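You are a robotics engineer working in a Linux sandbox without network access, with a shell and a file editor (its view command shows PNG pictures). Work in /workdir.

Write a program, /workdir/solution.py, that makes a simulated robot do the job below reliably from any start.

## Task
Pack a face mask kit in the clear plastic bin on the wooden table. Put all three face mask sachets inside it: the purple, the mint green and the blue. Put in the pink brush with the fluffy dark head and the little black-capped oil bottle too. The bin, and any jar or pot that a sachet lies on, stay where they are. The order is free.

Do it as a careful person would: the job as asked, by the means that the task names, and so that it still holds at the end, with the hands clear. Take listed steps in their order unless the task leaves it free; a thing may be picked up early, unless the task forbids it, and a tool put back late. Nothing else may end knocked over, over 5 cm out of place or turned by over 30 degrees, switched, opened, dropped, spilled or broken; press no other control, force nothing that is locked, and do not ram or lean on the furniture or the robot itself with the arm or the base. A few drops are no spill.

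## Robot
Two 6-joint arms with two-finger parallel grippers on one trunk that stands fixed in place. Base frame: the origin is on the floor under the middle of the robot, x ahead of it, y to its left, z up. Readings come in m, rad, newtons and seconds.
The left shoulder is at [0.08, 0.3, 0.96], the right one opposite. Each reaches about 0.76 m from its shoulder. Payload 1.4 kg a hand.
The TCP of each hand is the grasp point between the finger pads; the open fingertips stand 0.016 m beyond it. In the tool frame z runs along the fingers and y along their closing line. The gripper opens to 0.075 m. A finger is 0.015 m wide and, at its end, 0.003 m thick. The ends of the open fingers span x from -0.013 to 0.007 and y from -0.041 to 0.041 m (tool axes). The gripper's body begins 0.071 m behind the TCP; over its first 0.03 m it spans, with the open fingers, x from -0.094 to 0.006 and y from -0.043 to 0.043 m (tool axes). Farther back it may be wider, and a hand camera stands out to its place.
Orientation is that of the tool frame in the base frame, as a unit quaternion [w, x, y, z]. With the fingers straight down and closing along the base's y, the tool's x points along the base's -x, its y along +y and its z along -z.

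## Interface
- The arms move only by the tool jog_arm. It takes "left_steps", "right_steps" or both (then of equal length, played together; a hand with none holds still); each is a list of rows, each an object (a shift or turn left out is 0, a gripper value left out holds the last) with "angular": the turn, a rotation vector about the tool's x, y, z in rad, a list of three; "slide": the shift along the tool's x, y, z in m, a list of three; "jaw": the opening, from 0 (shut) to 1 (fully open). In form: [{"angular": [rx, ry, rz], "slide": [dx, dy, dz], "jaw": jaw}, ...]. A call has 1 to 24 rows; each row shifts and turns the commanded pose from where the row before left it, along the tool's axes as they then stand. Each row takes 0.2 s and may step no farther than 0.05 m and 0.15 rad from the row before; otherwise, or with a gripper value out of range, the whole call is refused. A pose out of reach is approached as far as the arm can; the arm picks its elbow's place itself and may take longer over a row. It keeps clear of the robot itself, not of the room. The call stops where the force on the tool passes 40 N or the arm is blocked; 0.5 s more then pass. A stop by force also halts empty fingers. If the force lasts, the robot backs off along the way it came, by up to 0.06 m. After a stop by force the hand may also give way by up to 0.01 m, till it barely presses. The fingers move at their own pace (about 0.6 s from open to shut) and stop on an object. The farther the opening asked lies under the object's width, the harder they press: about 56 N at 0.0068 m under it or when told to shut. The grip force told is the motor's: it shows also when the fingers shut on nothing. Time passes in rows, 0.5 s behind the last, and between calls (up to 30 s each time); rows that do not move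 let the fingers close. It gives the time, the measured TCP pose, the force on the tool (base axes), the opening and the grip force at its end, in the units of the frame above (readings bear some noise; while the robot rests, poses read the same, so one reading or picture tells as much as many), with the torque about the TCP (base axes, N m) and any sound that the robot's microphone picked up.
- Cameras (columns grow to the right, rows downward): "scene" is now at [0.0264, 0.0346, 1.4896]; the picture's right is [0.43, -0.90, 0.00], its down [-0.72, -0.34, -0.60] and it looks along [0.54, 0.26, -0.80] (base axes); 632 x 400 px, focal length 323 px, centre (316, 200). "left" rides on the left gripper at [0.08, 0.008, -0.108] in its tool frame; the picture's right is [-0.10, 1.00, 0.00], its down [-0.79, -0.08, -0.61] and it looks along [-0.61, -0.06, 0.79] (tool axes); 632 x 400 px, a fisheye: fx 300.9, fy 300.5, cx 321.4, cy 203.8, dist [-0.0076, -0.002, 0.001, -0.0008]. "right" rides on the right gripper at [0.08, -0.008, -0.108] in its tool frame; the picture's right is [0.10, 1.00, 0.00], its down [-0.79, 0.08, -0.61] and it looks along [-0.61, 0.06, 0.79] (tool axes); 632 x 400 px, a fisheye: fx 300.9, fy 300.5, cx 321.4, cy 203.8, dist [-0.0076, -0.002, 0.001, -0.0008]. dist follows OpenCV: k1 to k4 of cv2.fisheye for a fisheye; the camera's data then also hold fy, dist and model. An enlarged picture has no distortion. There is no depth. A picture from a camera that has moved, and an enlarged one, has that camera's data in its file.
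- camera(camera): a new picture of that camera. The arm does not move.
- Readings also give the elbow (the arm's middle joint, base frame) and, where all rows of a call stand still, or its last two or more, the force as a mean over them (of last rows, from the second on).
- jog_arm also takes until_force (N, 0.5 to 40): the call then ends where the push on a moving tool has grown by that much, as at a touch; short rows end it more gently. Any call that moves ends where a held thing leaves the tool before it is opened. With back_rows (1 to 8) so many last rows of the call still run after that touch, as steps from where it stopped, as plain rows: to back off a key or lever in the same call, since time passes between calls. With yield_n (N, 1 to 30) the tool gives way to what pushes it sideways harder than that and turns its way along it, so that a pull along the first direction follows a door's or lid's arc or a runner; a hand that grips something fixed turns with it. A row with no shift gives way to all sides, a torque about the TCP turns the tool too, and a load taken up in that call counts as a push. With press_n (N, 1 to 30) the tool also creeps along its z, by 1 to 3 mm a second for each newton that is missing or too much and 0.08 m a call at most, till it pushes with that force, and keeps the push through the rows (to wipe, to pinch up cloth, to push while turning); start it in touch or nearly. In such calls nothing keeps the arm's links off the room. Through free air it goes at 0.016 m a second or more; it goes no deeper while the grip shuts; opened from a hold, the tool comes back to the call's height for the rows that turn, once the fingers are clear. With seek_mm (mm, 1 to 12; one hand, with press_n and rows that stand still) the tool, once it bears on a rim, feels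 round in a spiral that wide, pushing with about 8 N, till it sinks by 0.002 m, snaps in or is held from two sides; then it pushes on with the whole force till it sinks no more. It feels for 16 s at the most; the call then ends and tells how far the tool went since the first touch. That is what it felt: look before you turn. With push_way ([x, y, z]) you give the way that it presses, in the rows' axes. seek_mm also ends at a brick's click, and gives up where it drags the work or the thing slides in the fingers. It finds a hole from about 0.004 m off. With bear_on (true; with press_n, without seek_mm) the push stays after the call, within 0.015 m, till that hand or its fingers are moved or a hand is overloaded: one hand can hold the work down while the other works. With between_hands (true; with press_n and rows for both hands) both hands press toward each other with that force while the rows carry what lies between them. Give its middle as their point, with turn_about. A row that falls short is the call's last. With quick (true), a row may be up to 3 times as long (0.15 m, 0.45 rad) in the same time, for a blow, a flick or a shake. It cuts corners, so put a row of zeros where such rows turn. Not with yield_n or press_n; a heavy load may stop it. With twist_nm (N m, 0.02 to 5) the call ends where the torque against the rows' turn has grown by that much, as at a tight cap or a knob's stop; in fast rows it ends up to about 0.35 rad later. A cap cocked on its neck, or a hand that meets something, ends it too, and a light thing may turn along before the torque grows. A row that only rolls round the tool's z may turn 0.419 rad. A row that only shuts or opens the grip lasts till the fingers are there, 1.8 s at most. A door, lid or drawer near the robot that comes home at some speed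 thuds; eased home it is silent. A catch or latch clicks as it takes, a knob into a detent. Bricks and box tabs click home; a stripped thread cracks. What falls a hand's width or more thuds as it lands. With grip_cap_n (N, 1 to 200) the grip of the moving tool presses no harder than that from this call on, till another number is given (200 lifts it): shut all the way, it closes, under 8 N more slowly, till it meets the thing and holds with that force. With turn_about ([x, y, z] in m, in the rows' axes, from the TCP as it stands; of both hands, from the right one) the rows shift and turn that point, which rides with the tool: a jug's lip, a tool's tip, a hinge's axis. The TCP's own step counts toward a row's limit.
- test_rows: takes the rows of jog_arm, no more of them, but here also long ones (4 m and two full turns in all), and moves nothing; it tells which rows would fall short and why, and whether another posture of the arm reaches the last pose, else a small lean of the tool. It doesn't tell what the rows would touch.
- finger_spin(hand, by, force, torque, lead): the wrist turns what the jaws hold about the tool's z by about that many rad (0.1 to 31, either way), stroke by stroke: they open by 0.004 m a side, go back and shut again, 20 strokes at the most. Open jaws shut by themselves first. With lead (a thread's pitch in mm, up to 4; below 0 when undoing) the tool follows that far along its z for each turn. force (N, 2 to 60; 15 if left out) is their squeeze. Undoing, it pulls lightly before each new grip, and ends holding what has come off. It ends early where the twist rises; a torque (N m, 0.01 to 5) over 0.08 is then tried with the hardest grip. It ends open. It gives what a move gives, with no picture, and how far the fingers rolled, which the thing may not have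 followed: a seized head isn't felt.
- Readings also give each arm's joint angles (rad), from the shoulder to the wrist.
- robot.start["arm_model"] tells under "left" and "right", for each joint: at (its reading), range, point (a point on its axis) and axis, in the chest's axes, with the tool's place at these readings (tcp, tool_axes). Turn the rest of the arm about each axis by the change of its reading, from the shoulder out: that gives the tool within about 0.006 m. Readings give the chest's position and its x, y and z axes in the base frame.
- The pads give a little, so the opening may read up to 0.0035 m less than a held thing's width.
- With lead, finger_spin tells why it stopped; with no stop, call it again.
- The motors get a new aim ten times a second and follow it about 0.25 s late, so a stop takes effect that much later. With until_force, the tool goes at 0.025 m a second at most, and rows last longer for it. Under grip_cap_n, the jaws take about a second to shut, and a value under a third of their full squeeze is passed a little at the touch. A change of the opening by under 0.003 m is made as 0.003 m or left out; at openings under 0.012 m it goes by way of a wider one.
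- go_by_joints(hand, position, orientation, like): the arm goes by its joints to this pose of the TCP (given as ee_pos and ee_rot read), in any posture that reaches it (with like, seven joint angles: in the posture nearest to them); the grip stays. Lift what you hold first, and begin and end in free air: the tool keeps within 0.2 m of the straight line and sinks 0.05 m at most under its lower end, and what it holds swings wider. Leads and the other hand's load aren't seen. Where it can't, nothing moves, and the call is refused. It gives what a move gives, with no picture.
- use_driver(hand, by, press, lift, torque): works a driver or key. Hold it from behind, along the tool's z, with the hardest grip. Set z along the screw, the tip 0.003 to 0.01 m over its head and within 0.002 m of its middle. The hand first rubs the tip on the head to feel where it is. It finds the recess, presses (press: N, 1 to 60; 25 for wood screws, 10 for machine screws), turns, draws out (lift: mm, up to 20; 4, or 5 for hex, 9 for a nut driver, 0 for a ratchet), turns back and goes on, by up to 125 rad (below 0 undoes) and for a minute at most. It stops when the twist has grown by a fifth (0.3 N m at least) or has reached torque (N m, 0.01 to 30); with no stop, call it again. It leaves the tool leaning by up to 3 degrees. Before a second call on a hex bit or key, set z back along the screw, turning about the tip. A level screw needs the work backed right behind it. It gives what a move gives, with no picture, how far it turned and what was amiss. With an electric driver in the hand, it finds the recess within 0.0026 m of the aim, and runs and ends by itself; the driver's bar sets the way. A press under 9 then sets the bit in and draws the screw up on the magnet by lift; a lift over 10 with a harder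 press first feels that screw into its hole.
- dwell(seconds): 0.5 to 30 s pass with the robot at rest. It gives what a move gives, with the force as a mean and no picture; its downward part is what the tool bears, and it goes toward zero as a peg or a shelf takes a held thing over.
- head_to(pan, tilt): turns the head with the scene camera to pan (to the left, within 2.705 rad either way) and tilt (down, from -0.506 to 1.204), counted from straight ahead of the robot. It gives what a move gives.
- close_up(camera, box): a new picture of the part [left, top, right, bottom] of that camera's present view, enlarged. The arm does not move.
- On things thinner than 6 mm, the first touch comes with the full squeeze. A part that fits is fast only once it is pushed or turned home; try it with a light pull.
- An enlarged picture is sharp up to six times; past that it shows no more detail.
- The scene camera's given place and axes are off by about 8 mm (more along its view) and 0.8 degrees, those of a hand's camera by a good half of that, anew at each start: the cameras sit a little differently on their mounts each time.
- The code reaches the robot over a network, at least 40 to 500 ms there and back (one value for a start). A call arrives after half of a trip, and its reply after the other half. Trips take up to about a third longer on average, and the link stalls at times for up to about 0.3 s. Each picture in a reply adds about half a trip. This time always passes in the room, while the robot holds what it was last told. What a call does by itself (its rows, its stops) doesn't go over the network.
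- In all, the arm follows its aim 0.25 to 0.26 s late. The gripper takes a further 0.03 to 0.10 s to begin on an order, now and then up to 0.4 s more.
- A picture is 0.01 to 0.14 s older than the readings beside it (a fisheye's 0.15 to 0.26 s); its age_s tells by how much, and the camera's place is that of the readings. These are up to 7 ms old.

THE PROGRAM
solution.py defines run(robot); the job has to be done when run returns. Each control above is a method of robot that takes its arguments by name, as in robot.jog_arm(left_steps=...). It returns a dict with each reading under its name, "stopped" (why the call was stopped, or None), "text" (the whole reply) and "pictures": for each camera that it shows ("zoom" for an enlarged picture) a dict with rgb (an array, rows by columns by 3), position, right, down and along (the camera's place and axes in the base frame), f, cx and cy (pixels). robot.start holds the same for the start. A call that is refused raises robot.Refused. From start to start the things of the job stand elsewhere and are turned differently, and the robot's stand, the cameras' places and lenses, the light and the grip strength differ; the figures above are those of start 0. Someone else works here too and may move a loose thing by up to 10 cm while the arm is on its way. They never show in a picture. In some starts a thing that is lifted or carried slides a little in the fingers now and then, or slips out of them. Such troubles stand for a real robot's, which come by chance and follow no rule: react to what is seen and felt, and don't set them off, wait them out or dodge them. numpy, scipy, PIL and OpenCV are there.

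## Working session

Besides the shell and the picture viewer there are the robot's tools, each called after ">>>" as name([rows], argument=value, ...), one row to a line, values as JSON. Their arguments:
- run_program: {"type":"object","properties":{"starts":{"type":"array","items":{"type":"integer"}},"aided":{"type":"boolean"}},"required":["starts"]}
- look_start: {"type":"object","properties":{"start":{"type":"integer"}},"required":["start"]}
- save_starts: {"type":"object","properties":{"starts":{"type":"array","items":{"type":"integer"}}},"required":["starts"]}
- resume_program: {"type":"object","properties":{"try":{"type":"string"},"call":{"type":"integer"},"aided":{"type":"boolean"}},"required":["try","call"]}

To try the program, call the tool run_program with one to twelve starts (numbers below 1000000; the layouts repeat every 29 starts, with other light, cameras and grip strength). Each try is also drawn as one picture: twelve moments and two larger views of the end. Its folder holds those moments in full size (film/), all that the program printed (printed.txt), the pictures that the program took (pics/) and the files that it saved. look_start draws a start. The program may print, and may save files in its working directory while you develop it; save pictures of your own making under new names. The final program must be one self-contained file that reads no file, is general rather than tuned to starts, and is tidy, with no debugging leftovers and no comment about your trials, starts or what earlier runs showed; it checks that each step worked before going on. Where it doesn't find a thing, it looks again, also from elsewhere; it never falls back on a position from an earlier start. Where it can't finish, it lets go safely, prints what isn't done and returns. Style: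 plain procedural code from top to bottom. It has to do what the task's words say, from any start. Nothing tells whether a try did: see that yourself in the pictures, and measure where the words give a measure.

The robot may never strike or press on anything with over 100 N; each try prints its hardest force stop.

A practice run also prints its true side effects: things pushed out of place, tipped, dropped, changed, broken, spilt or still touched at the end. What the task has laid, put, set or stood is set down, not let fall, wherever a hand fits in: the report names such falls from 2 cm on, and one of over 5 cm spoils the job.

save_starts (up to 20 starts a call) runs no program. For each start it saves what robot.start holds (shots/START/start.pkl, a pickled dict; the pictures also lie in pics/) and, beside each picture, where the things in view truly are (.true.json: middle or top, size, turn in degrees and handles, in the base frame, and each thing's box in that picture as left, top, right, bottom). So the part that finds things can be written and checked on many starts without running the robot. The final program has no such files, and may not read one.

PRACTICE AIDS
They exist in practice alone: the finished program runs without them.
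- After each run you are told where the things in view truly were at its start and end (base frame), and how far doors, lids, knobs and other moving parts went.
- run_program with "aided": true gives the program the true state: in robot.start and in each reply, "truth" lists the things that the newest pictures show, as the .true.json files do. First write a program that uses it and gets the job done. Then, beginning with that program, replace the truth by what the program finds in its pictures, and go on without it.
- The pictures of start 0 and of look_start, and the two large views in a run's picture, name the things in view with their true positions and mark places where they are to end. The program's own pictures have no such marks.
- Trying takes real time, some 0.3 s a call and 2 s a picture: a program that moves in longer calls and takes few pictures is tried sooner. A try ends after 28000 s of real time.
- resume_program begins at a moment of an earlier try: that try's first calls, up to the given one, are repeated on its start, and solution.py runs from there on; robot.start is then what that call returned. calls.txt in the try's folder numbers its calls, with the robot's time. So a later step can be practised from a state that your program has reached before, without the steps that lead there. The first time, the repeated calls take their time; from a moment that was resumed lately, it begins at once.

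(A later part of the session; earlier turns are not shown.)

```bash
cd /workdir && ls && wc -l src/* && cat build.sh && cat src/10_head.py src/20_geom.py
```

```text
__pycache__
build.sh
cal.pkl
dev
ends.py
exp.sh
m.png
m0.png
m1.png
m2.png
mk20.sh
mont.py
o.txt
pics
pv.py
runs
shots
solution.py
src
start0
summ.py
t.py
t10.py
t11.py
t12.py
t13.py
t14.py
t15.py
t16.py
t17.py
t18.py
t19.py
t2.py
t20.py
t3.py
t4.py
t5.py
t6.py
t7.py
t8.py
t8b.py
t9.py
tr.py
tr2.py
tr3.py
   45 src/10_head.py
  205 src/20_geom.py
  118 src/30_move.py
  411 src/40_see.py
  126 src/45_solids_see.py
   93 src/50_plan.py
  107 src/60_solids.py
  117 src/65_survey.py
  198 src/70_job.py
 1420 total
#!/bin/bash
cd /workdir; cat src/*.py > solution.py
[ "$1" = final ] || cat dev/wrap.py >> solution.py
python3 -m py_compile solution.py && wc -l solution.py
"""Pack three face mask sachets, a brush and an oil bottle into the clear bin.

The head camera and both arms are first calibrated on the sachets, whose size is known.
Each sachet is pinched by an overhanging end and draped onto the bin's floor; the brush
is laid on the sachets and the bottle is stood beside it.
"""
import itertools

import cv2
import numpy as np
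from scipy.optimize import least_squares, minimize
from scipy.spatial.transform import Rotation

# The things of the job (m).
TABLE = 0.8
SACHET_HALF = (0.079, 0.0575)
SACHET_THICK = 0.005
SACHET_HEIGHTS = (0.856, 0.898)          # lying on a jar, on the pot
SUPPORT_RADIUS = 0.037
BIN_RIM = (0.1012, 0.0718, 0.023)        # half length, half width, corner radius
BIN_FOOT = (0.0942, 0.0638, 0.016)
BIN_TOP = 0.875
BIN_FLOOR = 0.803
BRUSH_HALF = 0.0865
BOTTLE_RADIUS = 0.016
BOTTLE_HEIGHT = 0.083

# The arms (m, rad).
SIDE = {"left": 1.0, "right": -1.0}
LIMITS = np.array([[-2.583, 3.019], [-1.536, 2.059], [0.42, 3.054],
                   [-1.536, 1.536], [0.035, 3.107], [-2.059, 2.059]])
UPPER_ARM, FOREARM, ELBOW_BEND, WRIST, TOOL_Z, TOOL_X = 0.2639, 0.2523, 0.2404, 0.074, 0.1663, 0.0439
PARK = {"left": np.array([-1.3, -0.3, 2.0, 0.6, 1.57, 0.0]),
        "right": np.array([-0.5, -0.3, 2.0, 0.6, 1.57, 0.0])}
FULL_GAP = 0.075
UP = np.array([0.0, 0.0, 1.0])

# What is known of the robot and the table while the job runs.
S = {}


class Failed(Exception):
    """A step did not work."""


# ---------------------------------------------------------------- geometry

def rot(vector):
    return Rotation.from_rotvec(vector).as_matrix()


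def rotvec(matrix):
    return Rotation.from_matrix(matrix).as_rotvec()


def heading(yaw):
    return np.stack([np.cos(yaw), np.sin(yaw), 0.0 * np.asarray(yaw)], -1)


def frame(yaw, pitch=0.0):
    """Axes (ahead, left, up) of a direction that dips by pitch."""
    ahead = heading(yaw) * np.cos(pitch) - UP * np.sin(pitch)
    left = heading(yaw + np.pi / 2)
    return np.column_stack([ahead, left, heading(yaw) * np.sin(pitch) + UP * np.cos(pitch)])


def placed(points, x, y, yaw, z):
    """Points of a flat shape, laid at a place on a level plane."""
    c, s = np.cos(yaw), np.sin(yaw)
    u, v = points[..., 0], points[..., 1]
    return np.stack([x + c * u - s * v, y + s * u + c * v, z + 0.0 * u], -1)


def local(points, x, y, yaw):
    c, s = np.cos(yaw), np.sin(yaw)
    u, v = points[..., 0] - x, points[..., 1] - y
    return c * u + s * v, c * v - s * u


def outline(half_x, half_y, corner, step=0.005):
    """Points on the straight sides of a rounded rectangle, and their outward normals."""
    points, normals = [], []
    for k, (c, s) in enumerate([(1, 0), (0, 1), (-1, 0), (0, -1)]):
        out, along = (half_y, half_x - corner) if k % 2 else (half_x, half_y - corner)
        t = np.linspace(-along, along, int(2 * along / step) + 1)
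        points.append(np.column_stack([out * c - t * s, out * s + t * c]))
        normals.append(np.tile([float(c), float(s)], (len(t), 1)))
    return np.vstack(points), np.vstack(normals)


def rect_distance(u, v, half_x, half_y, corner):
    a, b = np.abs(u) - half_x + corner, np.abs(v) - half_y + corner
    return np.hypot(np.maximum(a, 0), np.maximum(b, 0)) + np.minimum(np.maximum(a, b), 0) - corner


def prism_distance(side, height):
    return np.hypot(np.maximum(side, 0), np.maximum(height, 0)) + np.minimum(np.maximum(side, height), 0)


def segment_distance(points, a, b):
    t = np.clip(((points - a) * (b - a)).sum(-1) / ((b - a) ** 2).sum(-1), 0, 1)
    return np.linalg.norm(points - a - t[..., None] * (b - a), axis=-1)


# ---------------------------------------------------------------- kinematics

def shoulder(hand):
    return np.array([0.06, 0.3 * SIDE[hand], 0.96])


def chain(hand, q):
    """TCP, tool axes, elbow, wrist and the wrist's yaw axis at joint angles q."""
    side, q = SIDE[hand], np.asarray(q, float)
    out, across = heading(-side * q[..., 0]), heading(np.pi / 2 - side * q[..., 0])

    def link(angle):
        return np.sin(angle)[..., None] * out + np.cos(angle)[..., None] * UP

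    elbow = shoulder(hand) + 0.02 * out + UPPER_ARM * link(q[..., 1])
    wrist = elbow + FOREARM * link(q[..., 1] + q[..., 2] - ELBOW_BEND)
    dip = q[..., 1] + q[..., 2] + q[..., 3]
    yaw, roll = (side * (q[..., 4] - np.pi / 2))[..., None], (-side * q[..., 5])[..., None]
    axis = link(dip + np.pi / 2)
    z = np.cos(yaw) * link(dip) + np.sin(yaw) * across
    x = np.cos(roll) * axis + np.sin(roll) * np.cross(z, axis)
    tcp = wrist + WRIST * link(dip) + TOOL_Z * z + TOOL_X * x
    return tcp, np.stack([x, np.cross(z, x), z], -1), elbow, wrist, axis


def true_pose(hand, q):
    """Where the tool really is when the joints read q."""
    fix = S["arm_fix"][hand]
    tcp, axes = chain(hand, q + fix[:6])[:2]
    return tcp + fix[6:9], axes


def solve(hand, tcp, axes):
    """Joint readings that put the tool really at a pose, and their least distance from a limit."""
    side, fix = SIDE[hand], S["arm_fix"][hand]
    x, z = axes[..., 0], axes[..., 2]
    w = tcp - fix[6:9] - TOOL_Z * z - TOOL_X * x - shoulder(hand)
    turn = np.arctan2(w[..., 1], w[..., 0])
    out, across = heading(turn), heading(turn + np.pi / 2)
    dip = np.arctan2((z * out).sum(-1), z[..., 2])
    r = np.hypot(w[..., 0], w[..., 1]) - 0.02 - WRIST * np.sin(dip)
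    h = w[..., 2] - WRIST * np.cos(dip)
    stretch = (r * r + h * h - UPPER_ARM ** 2 - FOREARM ** 2) / (2 * UPPER_ARM * FOREARM)
    bend = np.arccos(np.clip(stretch, -1, 1))
    lift = np.arctan2(r, h) - np.arctan2(FOREARM * np.sin(bend), UPPER_ARM + FOREARM * np.cos(bend))
    pitch = (dip - lift - bend - ELBOW_BEND + np.pi) % (2 * np.pi) - np.pi
    axis = np.cos(dip)[..., None] * out - np.sin(dip)[..., None] * UP
    roll = np.arctan2((np.cross(axis, x) * z).sum(-1), (axis * x).sum(-1))
    yaw = np.arcsin(np.clip((z * across).sum(-1), -1, 1))
    q = np.stack([-side * turn, lift, bend + ELBOW_BEND, pitch, np.pi / 2 + side * yaw, -side * roll], -1) - fix[:6]
    margin = np.minimum(q - LIMITS[:, 0], LIMITS[:, 1] - q).min(-1)
    return q, np.minimum(margin, np.where(np.abs(stretch) > 1, -1.0, 9.0))


# ---------------------------------------------------------------- clearance

def hand_spheres(gap):
    """The gripper as spheres (x, y, z, radius) in the tool frame."""
    depth = [-0.068, -0.056, -0.047, -0.037, -0.017, 0.0, 0.014]
    width = [-0.098, -0.098, -0.07, -0.054, -0.033, -0.018, -0.008]
    thick = [0.028, 0.028, 0.024, 0.019, 0.008, 0.005, 0.003]
    spheres = []
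    for z in np.linspace(-0.066, 0.014, 11):
        far = np.interp(z, depth, width)
        for x, s in itertools.product(np.linspace(far, 0.007, int((0.007 - far) / 0.02) + 2), (1, -1)):
            spheres.append([x, s * (gap / 2 + np.interp(z, depth, thick)), z, 0.0])
    for x, y in itertools.product(np.linspace(-0.088, -0.007, 6), (-0.036, 0.0, 0.036)):
        spheres.append([x, y, -0.084, 0.014])
    spheres += [[-0.045, 0, z, 0.032] for z in (-0.11, -0.13, -0.15, -0.17)]
    spheres += [[x, 0, -0.13, 0.009] for x in (0.0, 0.02, 0.04, 0.06)]
    return np.array(spheres + [[-0.09, 0, -0.108, 0.016], [0.08, 0, -0.122, 0.023]])


def stack_top():
    return BIN_FLOOR + 0.0036 * sum(name in TINTS for name in S["packed"])


def obstacle_distance(points, skip=(), floor=TABLE):
    """Distance of points from the table and the things on it."""
    z = points[..., 2]
    distance = z - floor
    for name, thing in S["things"].items():
        if name in skip:
            continue
        if name == "bin":
            u, v = local(points, *thing)
            taper = 0.1 * np.clip(BIN_TOP - z, 0, None)
            d = prism_distance(np.abs(rect_distance(u, v, *BIN_RIM) + taper) - 0.002, z - BIN_TOP)
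        elif name == "brush" or name == "bottle":
            d = np.min([segment_distance(points, a, b) - r for a, b, r in capsules(name, thing)], 0)
        elif name.endswith("support"):
            side = np.hypot(points[..., 0] - thing[0], points[..., 1] - thing[1]) - SUPPORT_RADIUS
            d = prism_distance(side, z - thing[2])
        else:
            side = rect_distance(*local(points, *thing[:3]), *SACHET_HALF, 0.003)
            d = prism_distance(side, np.abs(z - thing[3]) - 0.003)
        distance = np.minimum(distance, d)
    return distance


def capsules(name, thing):
    """The brush or the bottle, given by its middle and its axis, as capsules."""
    middle, axis = thing
    if name == "brush":
        return [(middle - 0.08 * axis, middle + 0.04 * axis, 0.008),
                (middle + 0.05 * axis, middle + 0.072 * axis, 0.017)]
    return [(middle - 0.028 * axis, middle + 0.028 * axis, BOTTLE_RADIUS)]


def clearance(hand, q, gap, skip=(), tips_free=False):
    """Least distance of the arm from the things, the table and itself, for each row of q."""
    fix = S["arm_fix"][hand]
    tcp, axes, elbow, wrist, axis = chain(hand, q + fix[:6])
    spheres = hand_spheres(gap)
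    points = tcp[..., None, :] + np.einsum("...ij,kj->...ki", axes, spheres[:, :3])
    if tips_free:
        points[..., spheres[:, 2] > -0.005, 2] += 0.014
    knuckle = tcp - TOOL_Z * axes[..., 2] - TOOL_X * axes[..., 0]
    links = np.stack([knuckle - 0.04 * axis, (knuckle + wrist) / 2, wrist, (2 * wrist + elbow) / 3], -2)
    radii = np.r_[spheres[:, 3], 0.038, 0.04, 0.048, 0.042]
    room = (obstacle_distance(np.concatenate([points, links], -2) + fix[6:9], skip) - radii).min(-1)
    foot = shoulder(hand)
    own = np.minimum(segment_distance(points[..., -12:, :], foot, elbow[..., None, :]) - 0.05,
                     segment_distance(points[..., -12:, :], foot, foot - 0.12 * UP) - 0.07)
    return np.minimum(room, (own - spheres[-12:, 3]).min(-1))


def rate(hand, tcp, axes, gap, skip=(), tips_free=False):
    """For candidate paths (one a row): their least clearance and least joint margin."""
    q, margin = solve(hand, tcp, axes)
    margin = margin.min(1)
    margin[np.abs(np.diff(q, axis=1)).max((1, 2), initial=0) > 1.2] = -1
    room = np.full(len(q), -1.0)
    good = np.flatnonzero(margin > 0.02)
    for part in np.array_split(good, len(good) // 100 + 1):
        if len(part):
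            room[part] = clearance(hand, q[part], gap, skip, tips_free).min(1)
    return room, margin


def tightness(room, margin):
    """The cost of a small clearance or joint margin."""
    cost = 3 * np.clip(1 - room / 0.014, 0, None) ** 2 + 1.5 * np.clip(1 - margin / 0.2, 0, None) ** 2
    return np.where((room > 0.002) & (margin > 0.02), cost, np.inf)
```

```bash
cd /workdir && cat src/30_move.py
```

```text
# ---------------------------------------------------------------- moving

def joints(hand):
    return np.delete(S["reading"][hand + "_joint angles"], 2)


def tool(hand):
    return true_pose(hand, joints(hand))


def gap_of(hand):
    return S["reading"][hand + "_finger_gap"]


def jog(hand, rows, **options):
    """Play rows on one arm; raises Failed where the robot stops them."""
    for i in range(0, len(rows), 24):
        try:
            S["reading"] = S["robot"].jog_arm(**{hand + "_steps": rows[i:i + 24]}, **options)
        except S["robot"].Refused as refusal:
            raise Failed(f"a move was refused: {refusal}")
        if S["reading"]["stopped"]:
            raise Failed(S["reading"]["stopped"])


def set_gap(hand, gap):
    jog(hand, [{"jaw": float(np.clip(gap / FULL_GAP, 0, 1))}])


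def follow(hand, q, speed, **options):
    """Move along a dense list of joint readings, easing in and out."""
    tcp, axes = chain(hand, q)[:2]
    shift = np.linalg.norm(np.diff(tcp, axis=0), axis=1)
    turn = np.linalg.norm(rotvec(axes[:-1].transpose(0, 2, 1) @ axes[1:]), axis=1)
    length = np.r_[0, np.cumsum(np.maximum(shift / (0.2 * speed), turn / 0.125) + 1e-9)]
    pace = np.ones(int(np.ceil(length[-1])))
    if len(pace) > 3:
        pace = np.r_[0.3, 0.7, pace[2:], 0.7, 0.3]
    marks = np.r_[0, np.cumsum(pace)] * length[-1] / pace.sum()
    tcp, axes = chain(hand, np.column_stack([np.interp(marks, length, joint) for joint in q.T]))[:2]
    jog(hand, [{"slide": (a.T @ (p1 - p0)).tolist(), "angular": rotvec(a.T @ b).tolist()}
               for p0, p1, a, b in zip(tcp, tcp[1:], axes, axes[1:])], **options)


def straight(hand, tcps, axes, speed=0.1, **options):
    """Move the tool on straight lines through true poses."""
    poses = [tool(hand)] + list(zip(np.reshape(tcps, (-1, 3)), np.reshape(axes, (-1, 3, 3))))
    t = np.linspace(0, 1, 21)[1:, None]
    path = [joints(hand)[None]]
    for (p0, a), (p1, b) in zip(poses, poses[1:]):
        path.append(solve(hand, p0 + t * (p1 - p0), a @ rot(t * rotvec(a.T @ b)))[0])
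    path = np.clip(np.vstack(path), LIMITS[:, 0] - 0.02, LIMITS[:, 1] + 0.02)
    if np.abs(np.diff(path, axis=0)).max() > 0.4:
        raise Failed("no straight way there")
    follow(hand, path, speed, **options)


def settle(hand, tcp, axes, within=0.002):
    """Take out what the soft joints have left between the tool and its aim."""
    for _ in range(3):
        at, turned = tool(hand)
        if np.linalg.norm(at - tcp) < within and np.linalg.norm(rotvec(turned.T @ axes)) < 0.02:
            break
        straight(hand, tcp, axes)


def creep_down(hand, height):
    """Sink to a height in short steps; end early where the soft arm stalls on something near it."""
    stall = 0.0
    for _ in range(15):
        tcp, axes = tool(hand)
        left = tcp[2] - height
        if left < 0.001 or (stall > 0.0035 and left < 0.008) or stall > 0.007:
            break
        step = np.clip(0.4 * left, 0.0015, 0.005)
        jog(hand, [{"slide": (-step * axes[2]).tolist()}])
        stall = max(0.0, stall + step - (tcp[2] - tool(hand)[0][2])) if left < 0.014 else 0.0


def load_points(tcp, axes, load):
    """Points of a carried thing in the room; a sachet's free part droops."""
    if load["name"] not in TINTS:
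        return tcp[:, None] + np.einsum("nij,kj->nki", axes, load["points"])
    skew, sign, offset = load["grip"]
    held = axes @ pinch_axes(skew, sign).T
    along, across, face = held[..., 0], held[..., 1], held[..., 2]
    droop = DROOP * np.arctan2(-face[:, 2], -along[:, 2])
    angle = droop[:, None, None] * (1 - (1 - (np.arange(8) + 0.5) / 8) ** 3)[:, None]
    line = np.cumsum(np.cos(angle) * along[:, None] + np.sin(angle) * face[:, None], 1) * FREE_LENGTH / 8
    return np.concatenate([tcp[:, None] + line + (v - offset) * across[:, None]
                           for v in np.linspace(-SACHET_HALF[1], SACHET_HALF[1], 5)], 1)


def swing(hand, goal, load=None, room=0.03):
    """Go to joint readings on an arc that is high enough to clear everything."""
    start = joints(hand)
    t = np.linspace(0, 1, 41)[:, None]
    gap = gap_of(hand)
    best = (-np.inf, None)
    for rise in np.arange(0, 0.9, 0.06):
        bump = rise * np.minimum(1, 2 * np.sin(np.pi * t)) * np.array([0, 1, 0, 0, 0, 0])
        path = start + (goal - start) * t - bump
        free = clearance(hand, path, gap)
        if load:
            free = np.minimum(free, obstacle_distance(load_points(*true_pose(hand, path), load)).min(1))
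        wanted = np.minimum(np.minimum(free[0] + 0.15 * t[:, 0], free[-1] + 0.15 * (1 - t[:, 0])), room)
        best = max(best, ((free - wanted).min() - 0.002 * rise, path), key=lambda option: option[0])
        if best[0] > -0.004:
            break
    follow(hand, best[1], 0.13 if load else 0.22)


def park(hand):
    """Fold the arm to its side, out of the head camera's way."""
    if np.abs(joints(hand) - PARK[hand]).max() > 0.1:
        swing(hand, PARK[hand])
```

```bash
cd /workdir && cat src/70_job.py
```

```text
# ---------------------------------------------------------------- taking and setting down

SACHET_SQUEEZE = 5.0
SOLID_SQUEEZE = 40.0
EASY = 3.6               # a plan that costs more is cramped


def shut(hand, squeeze):
    jog(hand, [{"jaw": 0.0}, {}, {}, {}], grip_cap_n=squeeze)


def holds(hand, name):
    return gap_of(hand) > (0.0007 if name in TINTS else 0.007)


def check_hold(hand, name):
    if not holds(hand, name):
        raise Failed("the fingers are empty")


def carry(hand, load, tcp, axes):
    swing(hand, solve(hand, tcp, axes)[0], load)
    settle(hand, tcp, axes, 0.003)
    check_hold(hand, load["name"])


def withdraw(hand):
    """Open the fingers a little, draw the hand back and up, and park it."""
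    tcp, axes = tool(hand)
    if tcp[2] < 0.96 and np.abs(joints(hand) - PARK[hand]).max() > 0.2:
        set_gap(hand, gap_of(hand) + 0.012)
        straight(hand, tcp - 0.035 * axes[:, 2] + np.array([[0.005], [0.08]]) * UP, [axes, axes], 0.06)
    park(hand)


def take_sachet(name, hand, grip, pick):
    """Pinch a sachet by an end that overhangs its jar, and lift it."""
    set_gap(hand, PINCH_GAP)
    tcp, axes = pick_path(S["things"][name], *pick, grip)
    swing(hand, solve(hand, tcp[0], axes[0])[0])
    sachet, share, _ = fit_sachet(hand_picture(hand), name, S["things"][name], 1e-4)
    if share < 0.45 or np.linalg.norm((sachet - S["things"][name])[:3] * [1, 1, 0.08]) > 0.012:
        raise Failed("it has been moved")
    tcp, axes = pick_path(sachet, *pick, grip)
    straight(hand, tcp[1], axes[1])
    settle(hand, tcp[1], axes[1], 0.004)
    straight(hand, tcp[2], axes[2], 0.05)
    settle(hand, tcp[2], axes[2], 0.003)
    shut(hand, SACHET_SQUEEZE)
    check_hold(hand, name)
    at, turned = tool(hand)
    level = frame(sachet[2] + pick[0], pick[1])
    grip = (np.arctan2(*(level.T @ turned[:, 2])[1::-1]), grip[1], (at[:2] - sachet[:2]) @ level[:2, 1])
    del S["things"][name]
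    straight(hand, tcp[3:], axes[3:], 0.07)
    check_hold(hand, name)
    return {"name": name, "grip": grip}


def lay_sachet(hand, load):
    """Lower a hanging sachet into the bin and drape it on the floor."""
    for _ in range(3):
        tcp, axes = lay_path(*best_lay(hand, load["grip"])[1], load["grip"])
        carry(hand, load, tcp[0], axes[0])
        if bin_stayed(hand):
            break
    straight(hand, tcp[1], axes[1], 0.06)
    straight(hand, tcp[2], axes[2], 0.06)
    straight(hand, tcp[3:6], axes[3:6], 0.06)
    settle(hand, tcp[5], axes[5], 0.004)
    set_gap(hand, RELEASE_GAP)
    straight(hand, [tcp[6], tcp[6] + 0.06 * UP], [axes[6], axes[6]], 0.06)


def take_solid(name, hand, grip):
    """Grip the brush by its handle or the bottle by its body, and lift it."""
    set_gap(hand, TAKE_GAP[name])
    yaw = best_take(hand, name, grip)[1]
    tcp, axes = take_path(name, yaw, grip)
    swing(hand, solve(hand, tcp[0], axes[0])[0])
    cam = hand_picture(hand)
    add_solid_colours(cam)
    score, seen = fit_solid(cam, name, S["things"][name], TABLE)
    if score < 0.6 or np.linalg.norm(np.subtract(seen, S["things"][name]) * [[1], [0.06]]) > 0.01:
        raise Failed("it has been moved")
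    near = 1 if name == "bottle" else 2
    straight(hand, tcp[near], axes[near], 0.08)
    settle(hand, tcp[near], axes[near])
    straight(hand, tcp[3], axes[3], 0.05)
    settle(hand, tcp[3], axes[3])
    shut(hand, SOLID_SQUEEZE)
    check_hold(hand, name)
    load = solid_load(name, grip, *tool(hand))
    del S["things"][name]
    S["released"].add(name)
    straight(hand, tcp[4], axes[4], 0.08)
    check_hold(hand, name)
    return load


def set_solid_down(hand, load, places=None):
    """Set the brush or the bottle down in the bin, or at one of these places on the table."""
    name = load["name"]
    for _ in range(3):
        tcp, axes = set_down_path(load, *best_set_down(hand, load, places or bin_places(name, load["standing"]))[1:])
        carry(hand, load, tcp[0], axes[0])
        if places or bin_stayed(hand):
            break
    straight(hand, tcp[2], axes[2], 0.07)
    settle(hand, tcp[2], axes[2], 0.003)
    creep_down(hand, tcp[3, 2])
    set_gap(hand, LEAVE_GAP[name])
    straight(hand, tcp[0], axes[0], 0.07)


# ---------------------------------------------------------------- the job

def places_aside(name, standing, tcp, axes):
    """Free places on the table, clear of a hand that works at this pose."""
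    grid = np.array(list(itertools.product(np.arange(0.3, 0.75, 0.025), np.arange(-0.4, 0.7, 0.025), [0.0], [TABLE])))
    spots, view = grid[:, [0, 1, 3]], S["table view"]
    ring = spots[:, None] + (0.05 if standing else 0.1) * heading(np.linspace(0, 2 * np.pi, 24))
    wood = (np.linalg.norm(read_at(view["tint"], project(view, ring)) - WOOD, axis=2) < 0.17).mean(1) > 0.9
    away = segment_distance(spots[:, :2], tcp[:2], (tcp - 0.4 * axes[:, 2])[:2]) > (0.14 if standing else 0.2)
    grid = grid[wood & away & (elbow_room(name, grid, standing) > 0.065) & ~in_bin(spots)]
    cost = 2 * np.linalg.norm(grid[:, :2] - S["things"][name][0][:2], axis=1)
    return [(grid[i] + [0, 0, turn, 0], cost[i]) for i in np.argsort(cost)[:6] for turn in np.radians(range(0, 360, 45))]


def move_solid(name, places=None):
    standing = S["things"][name][1][2] > 0.7
    _, hand, grip = plan_solid(name, places or bin_places(name, standing))
    if hand is None:
        raise Failed("no way to take it was found")
    set_solid_down(hand, take_solid(name, hand, grip), places)
    park(hand)


def make_way(sachet):
    """Set the bottle or the brush aside if a sachet is much better taken without it."""
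    for name in ("bottle", "brush"):
        if name not in S["things"] or name in S["packed"]:
            continue
        pose = S["things"].pop(name)
        _, _, grip, pick = plan_sachet(sachet, EASY)
        S["things"][name] = pose
        if grip is not None:
            tcp, axes = pick_path(S["things"][sachet], *pick, grip)
            places = places_aside(name, pose[1][2] > 0.7, tcp[2], axes[2])
            if places:
                move_solid(name, places)
                return True
    return False


def pack_sachet(name):
    _, hand, grip, pick = plan_sachet(name, EASY)
    if hand is None:
        if make_way(name):
            return
        _, hand, grip, pick = plan_sachet(name)
    if hand is None:
        raise Failed("no way to take it was found")
    before = S["things"]["bin"], S["bin view"]
    lay_sachet(hand, take_sachet(name, hand, grip, pick))
    park(hand)
    survey([])
    if floor_change(before, (S["things"]["bin"], S["bin view"])) > 0.3:
        S["packed"].add(name)


def run(robot):
    S.clear()
    S.update(robot=robot, reading=robot.start, things={}, packed=set(), released=set(), cast={}, head_fix=np.zeros(6),
             arm_fix={hand: np.zeros(15) for hand in SIDE}, views={hand: [] for hand in SIDE})
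    names = list(TINTS) + ["brush", "bottle"]
    for hand in SIDE:
        tcp, axes = tool(hand)
        straight(hand, tcp + 0.09 * UP, axes, 0.2)
        park(hand)
    first_look()
    survey(names)
    for hand in ("right", "left"):
        calibrate_arm(hand)
        park(hand)
    for name in names:
        for _ in range(5):
            missing = survey([other for other in names if other not in TINTS or other not in S["packed"]])
            if name in missing or name in S["packed"]:
                break
            try:
                (pack_sachet if name in TINTS else move_solid)(name)
            except Failed:
                for hand in SIDE:
                    withdraw(hand)
            if name in S["packed"]:
                break
    print("not packed:", [name for name in names if name not in S["packed"]])
```

```bash
cd /workdir && cat src/40_see.py
```

```text
# ---------------------------------------------------------------- cameras

# Colours as (log red/green, log blue/green).
TINTS = {"blue": np.array([-0.165, 0.23]), "mint": np.array([-0.18, 0.0]), "purple": np.array([0.125, 0.215])}
GREY = np.array([-0.06, 0.01])
WOOD = np.array([0.07, -0.33])
PINK = np.array([0.34, 0.18])
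SACHET_EDGE, SACHET_NORMAL = outline(*SACHET_HALF, 0.012)


def project(cam, points):
    d = points - cam["position"]
    x, y, z = d @ cam["right"], d @ cam["down"], d @ cam["along"]
    if "dist" in cam:
        r = np.hypot(x, y) + 1e-9
        angle = np.arctan2(r, z)
        scale = angle * np.polyval(np.r_[cam["dist"][::-1], 1], angle ** 2) / r
    else:
        scale = 1 / np.maximum(z, 1e-3)
    return np.stack([cam["cx"] + cam["f"] * x * scale, cam["cy"] + cam.get("fy", cam["f"]) * y * scale], -1)


def rays(cam, pixels):
    x = (pixels[..., 0] - cam["cx"]) / cam["f"]
    y = (pixels[..., 1] - cam["cy"]) / cam.get("fy", cam["f"])
    z = np.ones_like(x)
    if "dist" in cam:
        angle = r = np.hypot(x, y) + 1e-9
        for _ in range(4):
            angle = r / np.polyval(np.r_[cam["dist"][::-1], 1], angle ** 2)
        x, y, z = x * np.sin(angle) / r, y * np.sin(angle) / r, np.cos(angle)
    d = np.stack([x, y, z], -1) @ np.array([cam["right"], cam["down"], cam["along"]])
    return d / np.linalg.norm(d, axis=-1, keepdims=True)


def on_plane(cam, pixels, z):
    d = rays(cam, np.asarray(pixels, float))
    return cam["position"] + d * ((z - cam["position"][2]) / np.minimum(d[..., 2], -1e-3))[..., None]


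def read_at(image, pixels):
    flat = pixels.reshape(-1 if pixels.ndim > 2 else 1, pixels.shape[-2], 2).astype(np.float32)
    return cv2.remap(image, flat[..., 0], flat[..., 1], cv2.INTER_LINEAR).reshape(pixels.shape[:-1] + image.shape[2:])


def shifted(cam, shift, turn, about):
    return dict(cam, position=about + shift + turn @ (cam["position"] - about),
                **{axis: turn @ cam[axis] for axis in ("right", "down", "along")})


def remounted(cam, fix):
    """The camera moved by a shift and a turn that are given in its own axes."""
    axes = np.column_stack([cam["right"], cam["down"], cam["along"]])
    return shifted(cam, axes @ fix[:3], rot(axes @ fix[3:]), cam["position"])


def arm_corrected(hand, cam, q, fix):
    """A hand camera where it really is: fix holds joint offsets, a shift and the mount's error."""
    (p0, p1), (a, b) = chain(hand, np.array([q, q + fix[:6]]))[:2]
    return shifted(remounted(cam, fix[9:]), p1 - p0 + fix[6:9], b @ a.T, p0)


def developed(picture, camera):
    """A picture with its brightness and its colours, freed of the camera's cast."""
    cam = dict(picture)
    logs = np.log(cv2.GaussianBlur(cam["rgb"].astype(np.float32), (0, 0), 1.2) + 1)
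    tint = logs[..., [0, 2]] - logs[..., 1:2]
    cam["light"] = np.exp(logs).mean(2)
    if camera not in S["cast"]:
        grey = (np.abs(tint - GREY).max(2) < 0.09) & (cam["light"] > 30)
        if grey.sum() > 8000:
            S["cast"][camera] = np.median(tint[grey], 0) - GREY
    cam["tint"] = (tint - S["cast"].get(camera, 0)).astype(np.float32)
    cam["free"] = np.ones(cam["light"].shape, np.uint8)
    return cam


def aim_head(point):
    d = np.asarray(point) - [0.0, 0.0, 1.49]
    tilt = np.clip(np.arctan2(-d[2], np.hypot(d[0], d[1])), 0.3, 1.15)
    S["robot"].head_to(pan=float(np.arctan2(d[1], d[0])), tilt=float(tilt))
    S["view"] = developed(S["robot"].camera(camera="scene")["pictures"]["scene"], "scene")


def zoom(point, half, raw=False):
    """An enlarged head picture that reaches half (m) above and below a point."""
    for turned in (False, True):
        view = S["view"]
        height, width = view["light"].shape
        u, v = project(view, np.asarray(point))
        b = max(half * view["f"] / max((point - view["position"]) @ view["along"], 0.2), height / 12)
        a = b * width / height
        if turned or (0.8 * b < u < width - 0.8 * b and 0.8 * b < v < height - 0.8 * b):
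            break
        aim_head(point)
    a, b = min(a, width / 2), min(b, height / 2)
    u, v = np.clip(u, a, width - a), np.clip(v, b, height - b)
    box = [int(u - a), int(v - b), int(u + a), int(v + b)]
    cam = developed(S["robot"].close_up(camera="scene", box=box)["pictures"]["zoom"], "scene")
    return cam if raw else remounted(cam, S["head_fix"])


def hand_picture(hand, raw=False):
    """A picture of the hand's camera at rest, with the gripper and the lens's rim masked."""
    S["reading"] = S["robot"].dwell(seconds=0.5)
    cam = developed(S["robot"].camera(camera=hand)["pictures"][hand], hand)
    tcp, axes = chain(hand, joints(hand))[:2]
    spheres = hand_spheres(gap_of(hand))
    for side in (1, -1):
        finger = spheres[(spheres[:, 3] == 0) & (side * spheres[:, 1] > 0), :3]
        inner = finger * [1, 0, 1] + [0, side * gap_of(hand) / 2, 0]
        pixels = project(cam, tcp + np.vstack([finger, inner]) @ axes.T)
        cv2.fillConvexPoly(cam["free"], cv2.convexHull(pixels.astype(np.int32)), 0)
    body = np.array(list(itertools.product((0.007, -0.1), (-0.05, 0.0, 0.05), (-0.068, -0.1))))
    cv2.fillConvexPoly(cam["free"], cv2.convexHull(project(cam, tcp + body @ axes.T).astype(np.int32)), 0)
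    v, u = np.indices(cam["free"].shape)
    cam["free"][rays(cam, np.dstack([u, v])) @ cam["along"] < 0.5] = 0
    cam["free"] = cv2.erode(cam["free"], np.ones((25, 25), np.uint8))
    return cam if raw else arm_corrected(hand, cam, joints(hand), S["arm_fix"][hand])


def blobs(mask, least=20):
    """The pixel lists of a mask's connected parts, the largest first."""
    count, labels, stats, _ = cv2.connectedComponentsWithStats(mask.astype(np.uint8))
    order = sorted(range(1, count), key=lambda i: -stats[i, cv2.CC_STAT_AREA])
    return [np.argwhere(labels == i)[:, ::-1] for i in order[:40] if stats[i, cv2.CC_STAT_AREA] >= least]


def opened(mask, size=3):
    return cv2.morphologyEx(mask.astype(np.uint8), cv2.MORPH_OPEN, np.ones((size, size), np.uint8))


def in_reach(point):
    return 0.2 < point[0] < 0.95 and min(np.linalg.norm((point - shoulder(hand))[:2]) for hand in SIDE) < 0.85


# ---------------------------------------------------------------- seeing sachets

def colour_map(cam, name):
    """From 0 to 1: how much more a pixel looks like this sachet than like anything else."""
    others = [tint for key, tint in TINTS.items() if key != name] + [GREY, WOOD, (GREY + WOOD) / 2, PINK]
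    own = np.linalg.norm(cam["tint"] - TINTS[name], axis=2)
    other = np.min([np.linalg.norm(cam["tint"] - tint, axis=2) for tint in others], 0)
    value = np.clip(0.5 + (other - own) / 0.08, 0, 1) * np.clip((0.25 - own) / 0.05, 0, 1)
    return (value * (cam["light"] > 20)).astype(np.float32)


def sachet_edges(cam, inside, sachet, reach):
    """Look for the sachet's edge across its expected outline: indices, pixels found, normals."""
    expected = project(cam, placed(SACHET_EDGE, *sachet))
    along = project(cam, placed(SACHET_EDGE + 0.002 * SACHET_NORMAL[:, ::-1] * [1, -1], *sachet)) - expected
    along /= np.linalg.norm(along, axis=1, keepdims=True) + 1e-9
    normal = along[:, ::-1] * [1, -1]
    outward = project(cam, placed(SACHET_EDGE + 0.002 * SACHET_NORMAL, *sachet)) - expected
    normal *= np.sign((normal * outward).sum(1))[:, None]
    steps = np.arange(-reach - 4, reach + 4.1, 0.5)
    across = expected[:, None] + steps[:, None] * normal[:, None]
    colour, within = [np.mean([read_at(image, across + k * along[:, None]) for k in range(-2, 3)], 0)
                      for image in (cam["rgb"].astype(np.float32), inside)]
    slope = np.linalg.norm(cv2.filter2D(colour, -1, np.float32([[-1, -2, -3, -3, -2, 0, 2, 3, 3, 2, 1]])), axis=2)
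    leaving = within[:, 1:-15] - within[:, 15:-1]
    rows = np.arange(len(expected))
    j = (slope[:, 8:-8] * np.clip(leaving, 0, 1)).argmax(1)
    good = leaving[rows, j] > 0.35
    j += 8
    for _ in range(3):
        j += np.argmax([slope[rows, j - 1], slope[rows, j], slope[rows, j + 1]], 0) - 1
    a, b, c = slope[rows, j - 1], slope[rows, j], slope[rows, j + 1]
    offset = steps[j] + 0.5 * np.clip(0.5 * (a - c) / np.minimum(a - 2 * b + c, -1e-6), -1, 1)
    found = expected + offset[:, None] * normal
    good &= read_at(cv2.erode(cam["free"], np.ones((9, 9), np.uint8), borderValue=0), found) > 0
    return np.flatnonzero(good), found[good], normal[good]


def edge_misfit(cam, sachet, edges):
    index, found, normal = edges
    return ((project(cam, placed(SACHET_EDGE[index], *sachet)) - found) * normal).sum(1)


def fit_sachet(cam, name, guess, height_play):
    """Fit the sachet's outline: (x, y, yaw, z), the share of the outline that fits, the edges."""
    inside = colour_map(cam, name)
    pose, play = np.array(guess, float), np.array([0.05, 0.05, 0.5, height_play])
    for reach in (20, 8, 3, 2):
        edges = sachet_edges(cam, inside, pose, reach)
        fit = least_squares(lambda p: np.r_[edge_misfit(cam, p, edges), (p - guess) / play], pose,
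                            loss="soft_l1" if reach > 8 else "cauchy", f_scale=max(reach / 4, 0.7),
                            x_scale=[0.01, 0.01, 0.1, min(height_play, 0.01)])
        pose = fit.x
    return pose, (np.abs(fit.fun[:-4]) < 1.5).sum() / len(SACHET_EDGE), edges


def sachet_guesses(cam, name, z):
    """Rough poses of the patches in this sachet's colour, the likeliest first."""
    guesses = []
    mask = cv2.morphologyEx(opened(colour_map(cam, name) * cam["free"] > 0.5), cv2.MORPH_CLOSE, np.ones((5, 5)))
    for pixels in blobs(mask, 60):
        points = on_plane(cam, pixels, z)
        (x, y), (a, b), angle = cv2.minAreaRect(points[:, :2].astype(np.float32))
        misfit = abs(np.log((max(a, b) + 1e-6) / 0.158)) + abs(np.log((min(a, b) + 1e-6) / 0.115))
        if misfit < 1.2 and in_reach(np.array([x, y, z])):
            guesses.append((misfit, np.array([x, y, np.radians(angle + 90 * (b > a)), z])))
    return [pose for _, pose in sorted(guesses, key=lambda guess: guess[0])]


def find_sachet(name, cam, raw=False):
    """Find a sachet in a wide picture and measure it in an enlarged one: pose, picture, edges."""
    z = np.mean(SACHET_HEIGHTS)
    for rough in sachet_guesses(cam, name, z)[:3]:
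        close = zoom(rough[[0, 1, 3]], 0.11, raw)
        for guess in sachet_guesses(close, name, z)[:1]:
            pose, share, edges = fit_sachet(close, name, guess, 0.1)
            if share > 0.6 and TABLE - 0.04 < pose[3] < TABLE + 0.15:
                return pose, close, edges
    return None


# ---------------------------------------------------------------- calibration

def calibrate_head(sightings):
    """Fit the head camera's mount and the sachets' poses to the sachets' known size and heights."""
    start = np.array([pose for pose, _, _ in sightings.values()])
    spread = np.array([0.005, 0.005, 0.008, 0.01, 0.01, 0.01])

    def fit(poses, height_play):
        def misfit(x):
            now = x[6:].reshape(-1, 4)
            parts = [edge_misfit(remounted(cam, x[:6]), pose, edges)
                     for pose, (_, cam, edges) in zip(now, sightings.values())]
            return np.concatenate(parts + [0.3 * x[:6] / spread, (now[:, 3] - poses[:, 3]) / height_play])
        return least_squares(misfit, np.r_[np.zeros(6), poses.ravel()], loss="soft_l1", f_scale=0.5, x_scale=0.01).x

    poses = fit(start, 1.0)[6:].reshape(-1, 4)
    levels = np.array(SACHET_HEIGHTS + (TABLE + SACHET_THICK / 2,))
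    common = min(np.arange(-0.03, 0.03, 0.001),
                 key=lambda dz: np.abs(poses[:, 3:] + dz - levels).min(1).sum() + 0.3 * abs(dz))
    poses[:, 3] = levels[np.abs(poses[:, 3:] + common - levels).argmin(1)]
    x = fit(poses, 1e-5)
    S["head_fix"] = x[:6]
    for name, pose in zip(sightings, x[6:].reshape(-1, 4)):
        S["things"][name] = pose
        if pose[3] > TABLE + 0.02:
            S["things"][name + " support"] = pose[[0, 1, 3]] - 0.003 * UP


def match_sachets(hand, raw):
    """Match the known sachets' outlines in a hand picture whose camera may be degrees off."""
    cam = arm_corrected(hand, raw, joints(hand), S["arm_fix"][hand])
    tcp = tool(hand)[0]
    sachets = {name: S["things"][name] for name in TINTS if name in S["things"]}
    maps = {name: colour_map(cam, name) * cam["free"] for name in sachets}

    def moved(x):
        return shifted(cam, x[:3], rot(x[3:]), tcp)

    def overlap(x):
        trial = moved(x)
        return sum(read_at(maps[name], project(trial, placed(SACHET_EDGE + d * SACHET_NORMAL, *pose))).sum() * sign
                   for name, pose in sachets.items() for d, sign in ((-0.006, 1), (-0.02, 1), (0.006, -1)))

    turns = np.arange(-0.15, 0.151, 0.015)
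    x = max((np.r_[0, 0, 0, a * cam["right"] + b * cam["down"]] for a in turns for b in turns), key=overlap)
    for reach in (12, 6, 3, 2):
        seen = [(pose, sachet_edges(moved(x), maps[name], pose, reach)) for name, pose in sachets.items()]
        seen = [(pose, edges) for pose, edges in seen if len(edges[0]) > 25]
        if not seen:
            break
        x = least_squares(lambda x: np.concatenate([edge_misfit(moved(x), *pair) for pair in seen]
                                                   + [x[:3] / 0.03, x[3:] / 0.15]),
                          x, loss="cauchy", f_scale=max(reach / 4, 0.7), x_scale=[0.01] * 3 + [0.05] * 3).x
    return seen


def fit_arm(hand):
    """Fit joint offsets, shift and camera mount to all of this arm's views; gives the median misfit."""
    spread = np.array([0.02, 0.03, 0.03, 0.08, 0.04, 0.05] + [0.02] * 3 + [0.003, 0.003, 0.005] + [0.006] * 3)

    def misfit(x):
        parts = [x]
        for raw, q, seen in S["views"][hand]:
            cam = arm_corrected(hand, raw, q, x * spread)
            parts += [edge_misfit(cam, *pair)[::3] for pair in seen]
        return np.concatenate(parts)

    x = least_squares(misfit, S["arm_fix"][hand] / spread, loss="soft_l1", f_scale=2.0, max_nfev=15).x
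    fit = least_squares(misfit, x, loss="cauchy", f_scale=1.5, max_nfev=15)
    S["arm_fix"][hand] = fit.x * spread
    return np.median(np.abs(fit.fun[len(spread):]))


def viewing_postures(hand, count, rng):
    """Joint readings, as unlike each other as can be, from which the hand camera sees a sachet."""
    targets = np.array([S["things"][name][[0, 1, 3]] for name in TINTS if name in S["things"]])
    n = 4000
    axes = rot(rng.uniform(-1.3, 1.3, (n, 1)) * UP) @ rot(rng.uniform(1.85, np.pi, (n, 1)) * [0, 1, 0]) \
        @ rot(rng.uniform(-np.pi, np.pi, (n, 1)) * UP)
    look = np.einsum("nij,nj->ni", axes, np.column_stack([np.full(n, -0.28), rng.uniform(-0.4, 0.4, n), np.ones(n)]))
    look /= np.linalg.norm(look, axis=1, keepdims=True)
    tcp = targets[rng.integers(len(targets), size=n)] - look * rng.uniform(0.23, 0.3, (n, 1)) - axes @ [0.08, 0, -0.108]
    q, margin = solve(hand, tcp, axes)
    spheres = hand_spheres(FULL_GAP)
    lowest = (tcp[:, 2:] + axes[:, 2] @ spheres[:, :3].T - spheres[:, 3]).min(1)
    q = q[(margin > 0.12) & (look[:, 2] < -0.55) & (lowest > SACHET_HEIGHTS[1] + 0.04) & (tcp[:, 2] < 1.08)]
    chosen = []
    for _ in range(min(count, len(q))):
        apart = np.min([np.linalg.norm((q - other) * [1.5, 1.5, 1, 1, 1, 0.5], axis=1)
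                        for other in chosen or [q.mean(0)]], 0)
        chosen.append(q[apart.argmax()])
    return chosen


def calibrate_arm(hand):
    """Look at the sachets from many postures until the arm's errors are known."""
    rng = np.random.default_rng(0)
    for count in (8, 5, 5):
        postures = viewing_postures(hand, count, rng)
        while postures:
            nearest = np.argmin([np.abs(q - joints(hand)).max() for q in postures])
            swing(hand, postures.pop(nearest), room=0.04)
            raw = hand_picture(hand, raw=True)
            seen = match_sachets(hand, raw)
            if seen:
                S["views"][hand].append((raw, joints(hand), seen))
        if len(S["views"][hand]) >= 6 and fit_arm(hand) < 1.2:
            return
    raise Failed(f"the {hand} arm could not be calibrated")


# ---------------------------------------------------------------- seeing the bin

def ridge_maps(cam):
    """Second derivatives of the picture, scaled so that the bin's thin dark lines stand out."""
    red = cam["rgb"][..., 0].astype(np.float32)
    sigma = max(0.9, 0.0016 * cam["f"] / 0.8)
    smooth = cv2.GaussianBlur(red, (0, 0), sigma) / (cv2.GaussianBlur(red, (0, 0), 8 * sigma) + 5)
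    return np.dstack([cv2.Sobel(smooth, -1, *order, ksize=3) * sigma ** 2 / 4 for order in ((2, 0), (1, 1), (0, 2))])


def plane_ridges(cam, maps, points):
    """At points of a level plane: quadratic forms that give the curvature across a line of any heading."""
    pixels = project(cam, points)
    (xu, xv), (yu, yv) = [np.moveaxis(project(cam, points + d) - pixels, -1, 0) for d in 0.002 * np.eye(3)[:2]]
    uu, uv, vv = np.moveaxis(read_at(maps, pixels), -1, 0)
    pairs = ((xu, xv, xu, xv), (xu, xv, yu, yv), (yu, yv, yu, yv))
    curve = [uu * av * bv - uv * (au * bv + av * bu) + vv * au * bu for au, av, bu, bv in pairs]
    return np.float32(curve), np.float32([au * bu + av * bv for au, av, bu, bv in pairs])


def line_strength(curve, metric, yaw):
    """From -1 to 1: how much of a dark line runs through each point in this heading."""
    mix = np.float32([np.cos(yaw) ** 2, np.sin(2 * yaw), np.sin(yaw) ** 2])
    return np.tanh(np.tensordot(mix, curve, 1) / (0.03 * np.tensordot(mix, metric, 1) + 1e-9))


def bin_sides(cam, maps, pose):
    """The line strength on each of the rim's and the foot's four sides."""
    strengths = []
    for shape, z in ((BIN_RIM, BIN_TOP - 0.001), (BIN_FOOT, TABLE + 0.0015)):
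        points, normals = outline(*shape, 0.004)
        forms = plane_ridges(cam, maps, placed(points, *pose, z))
        lines = line_strength(*forms, pose[2]), line_strength(*forms, pose[2] + np.pi / 2)
        strengths += [lines[side[1] == 0][(normals == side).all(1)].mean() for side in ((1, 0), (0, 1), (-1, 0), (0, -1))]
    return np.array(strengths)


def search_bin(cam, middle, radius, yaws):
    """The best fit of the bin's rim and foot round a place: pose and the strength of its rim."""
    maps, step = ridge_maps(cam), 0.002
    cells = np.arange(-radius - 0.11, radius + 0.11, step)
    grid = np.dstack(np.meshgrid(cells, cells))
    levels = []
    for shape, z, weight in ((BIN_RIM, BIN_TOP - 0.001, 1), (BIN_FOOT, TABLE + 0.0015, 0.5)):
        levels.append((shape, weight, *plane_ridges(cam, maps, placed(grid, middle[0], middle[1], 0, z))))
    found = []
    for yaw in yaws:
        score = 0
        turned = (placed(grid, -cells[0], -cells[0], yaw, 0)[..., :2] / step).astype(np.float32)
        for (half_x, half_y, corner), weight, curve, metric in levels:
            for axis, (half, length) in enumerate(((half_y, half_x), (half_x, half_y))):
                line = read_at(line_strength(curve, metric, yaw + axis * np.pi / 2), turned)
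                size = 2 * int((length - corner) / step) + 1
                line = cv2.blur(cv2.dilate(line, np.ones((1, 2) if axis else (2, 1))), (1, size) if axis else (size, 1))
                a, b = [np.roll(line, sign * round(half / step), axis) for sign in (1, -1)]
                score = score + weight * (a + b + 2 * np.minimum(a, b))
        score[np.hypot(grid[..., 0], grid[..., 1]) > radius] = -9
        best = np.unravel_index(score.argmax(), score.shape)
        found.append((score[best], np.r_[placed(grid[best], middle[0], middle[1], yaw, 0)[:2], yaw]))
    results = []
    for _, pose in sorted(found, key=lambda pair: -pair[0])[:3]:
        fit = minimize(lambda p: -bin_sides(cam, maps, p) @ ([1] * 4 + [0.5] * 4), pose, method="Nelder-Mead",
                       options={"initial_simplex": pose + np.vstack([np.zeros(3), np.diag([0.002, 0.002, 0.02])]),
                                "xatol": 2e-4, "fatol": 1e-3})
        results.append((fit.fun, fit.x))
    pose = min(results, key=lambda pair: pair[0])[1]
    return pose, np.sort(bin_sides(cam, maps, pose)[:4])


def find_bin(cam):
    """Find the bin in a wide picture and measure it in an enlarged one."""
    middle = on_plane(cam, np.array(cam["light"].shape[::-1]) / 2, BIN_TOP)
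    rough = search_bin(cam, middle, 0.36, np.radians(np.arange(0, 180, 3)))[0]
    return measure_bin(rough)


def measure_bin(rough):
    """The bin's pose and the enlarged picture that shows it, if it is near this rough pose."""
    close = zoom(np.r_[rough[:2], TABLE + 0.04], 0.15)
    pose, sides = search_bin(close, rough, 0.03, rough[2] + np.radians(np.arange(-12, 13, 2)))
    return (pose, close) if sides[1] > 0.35 else None
```

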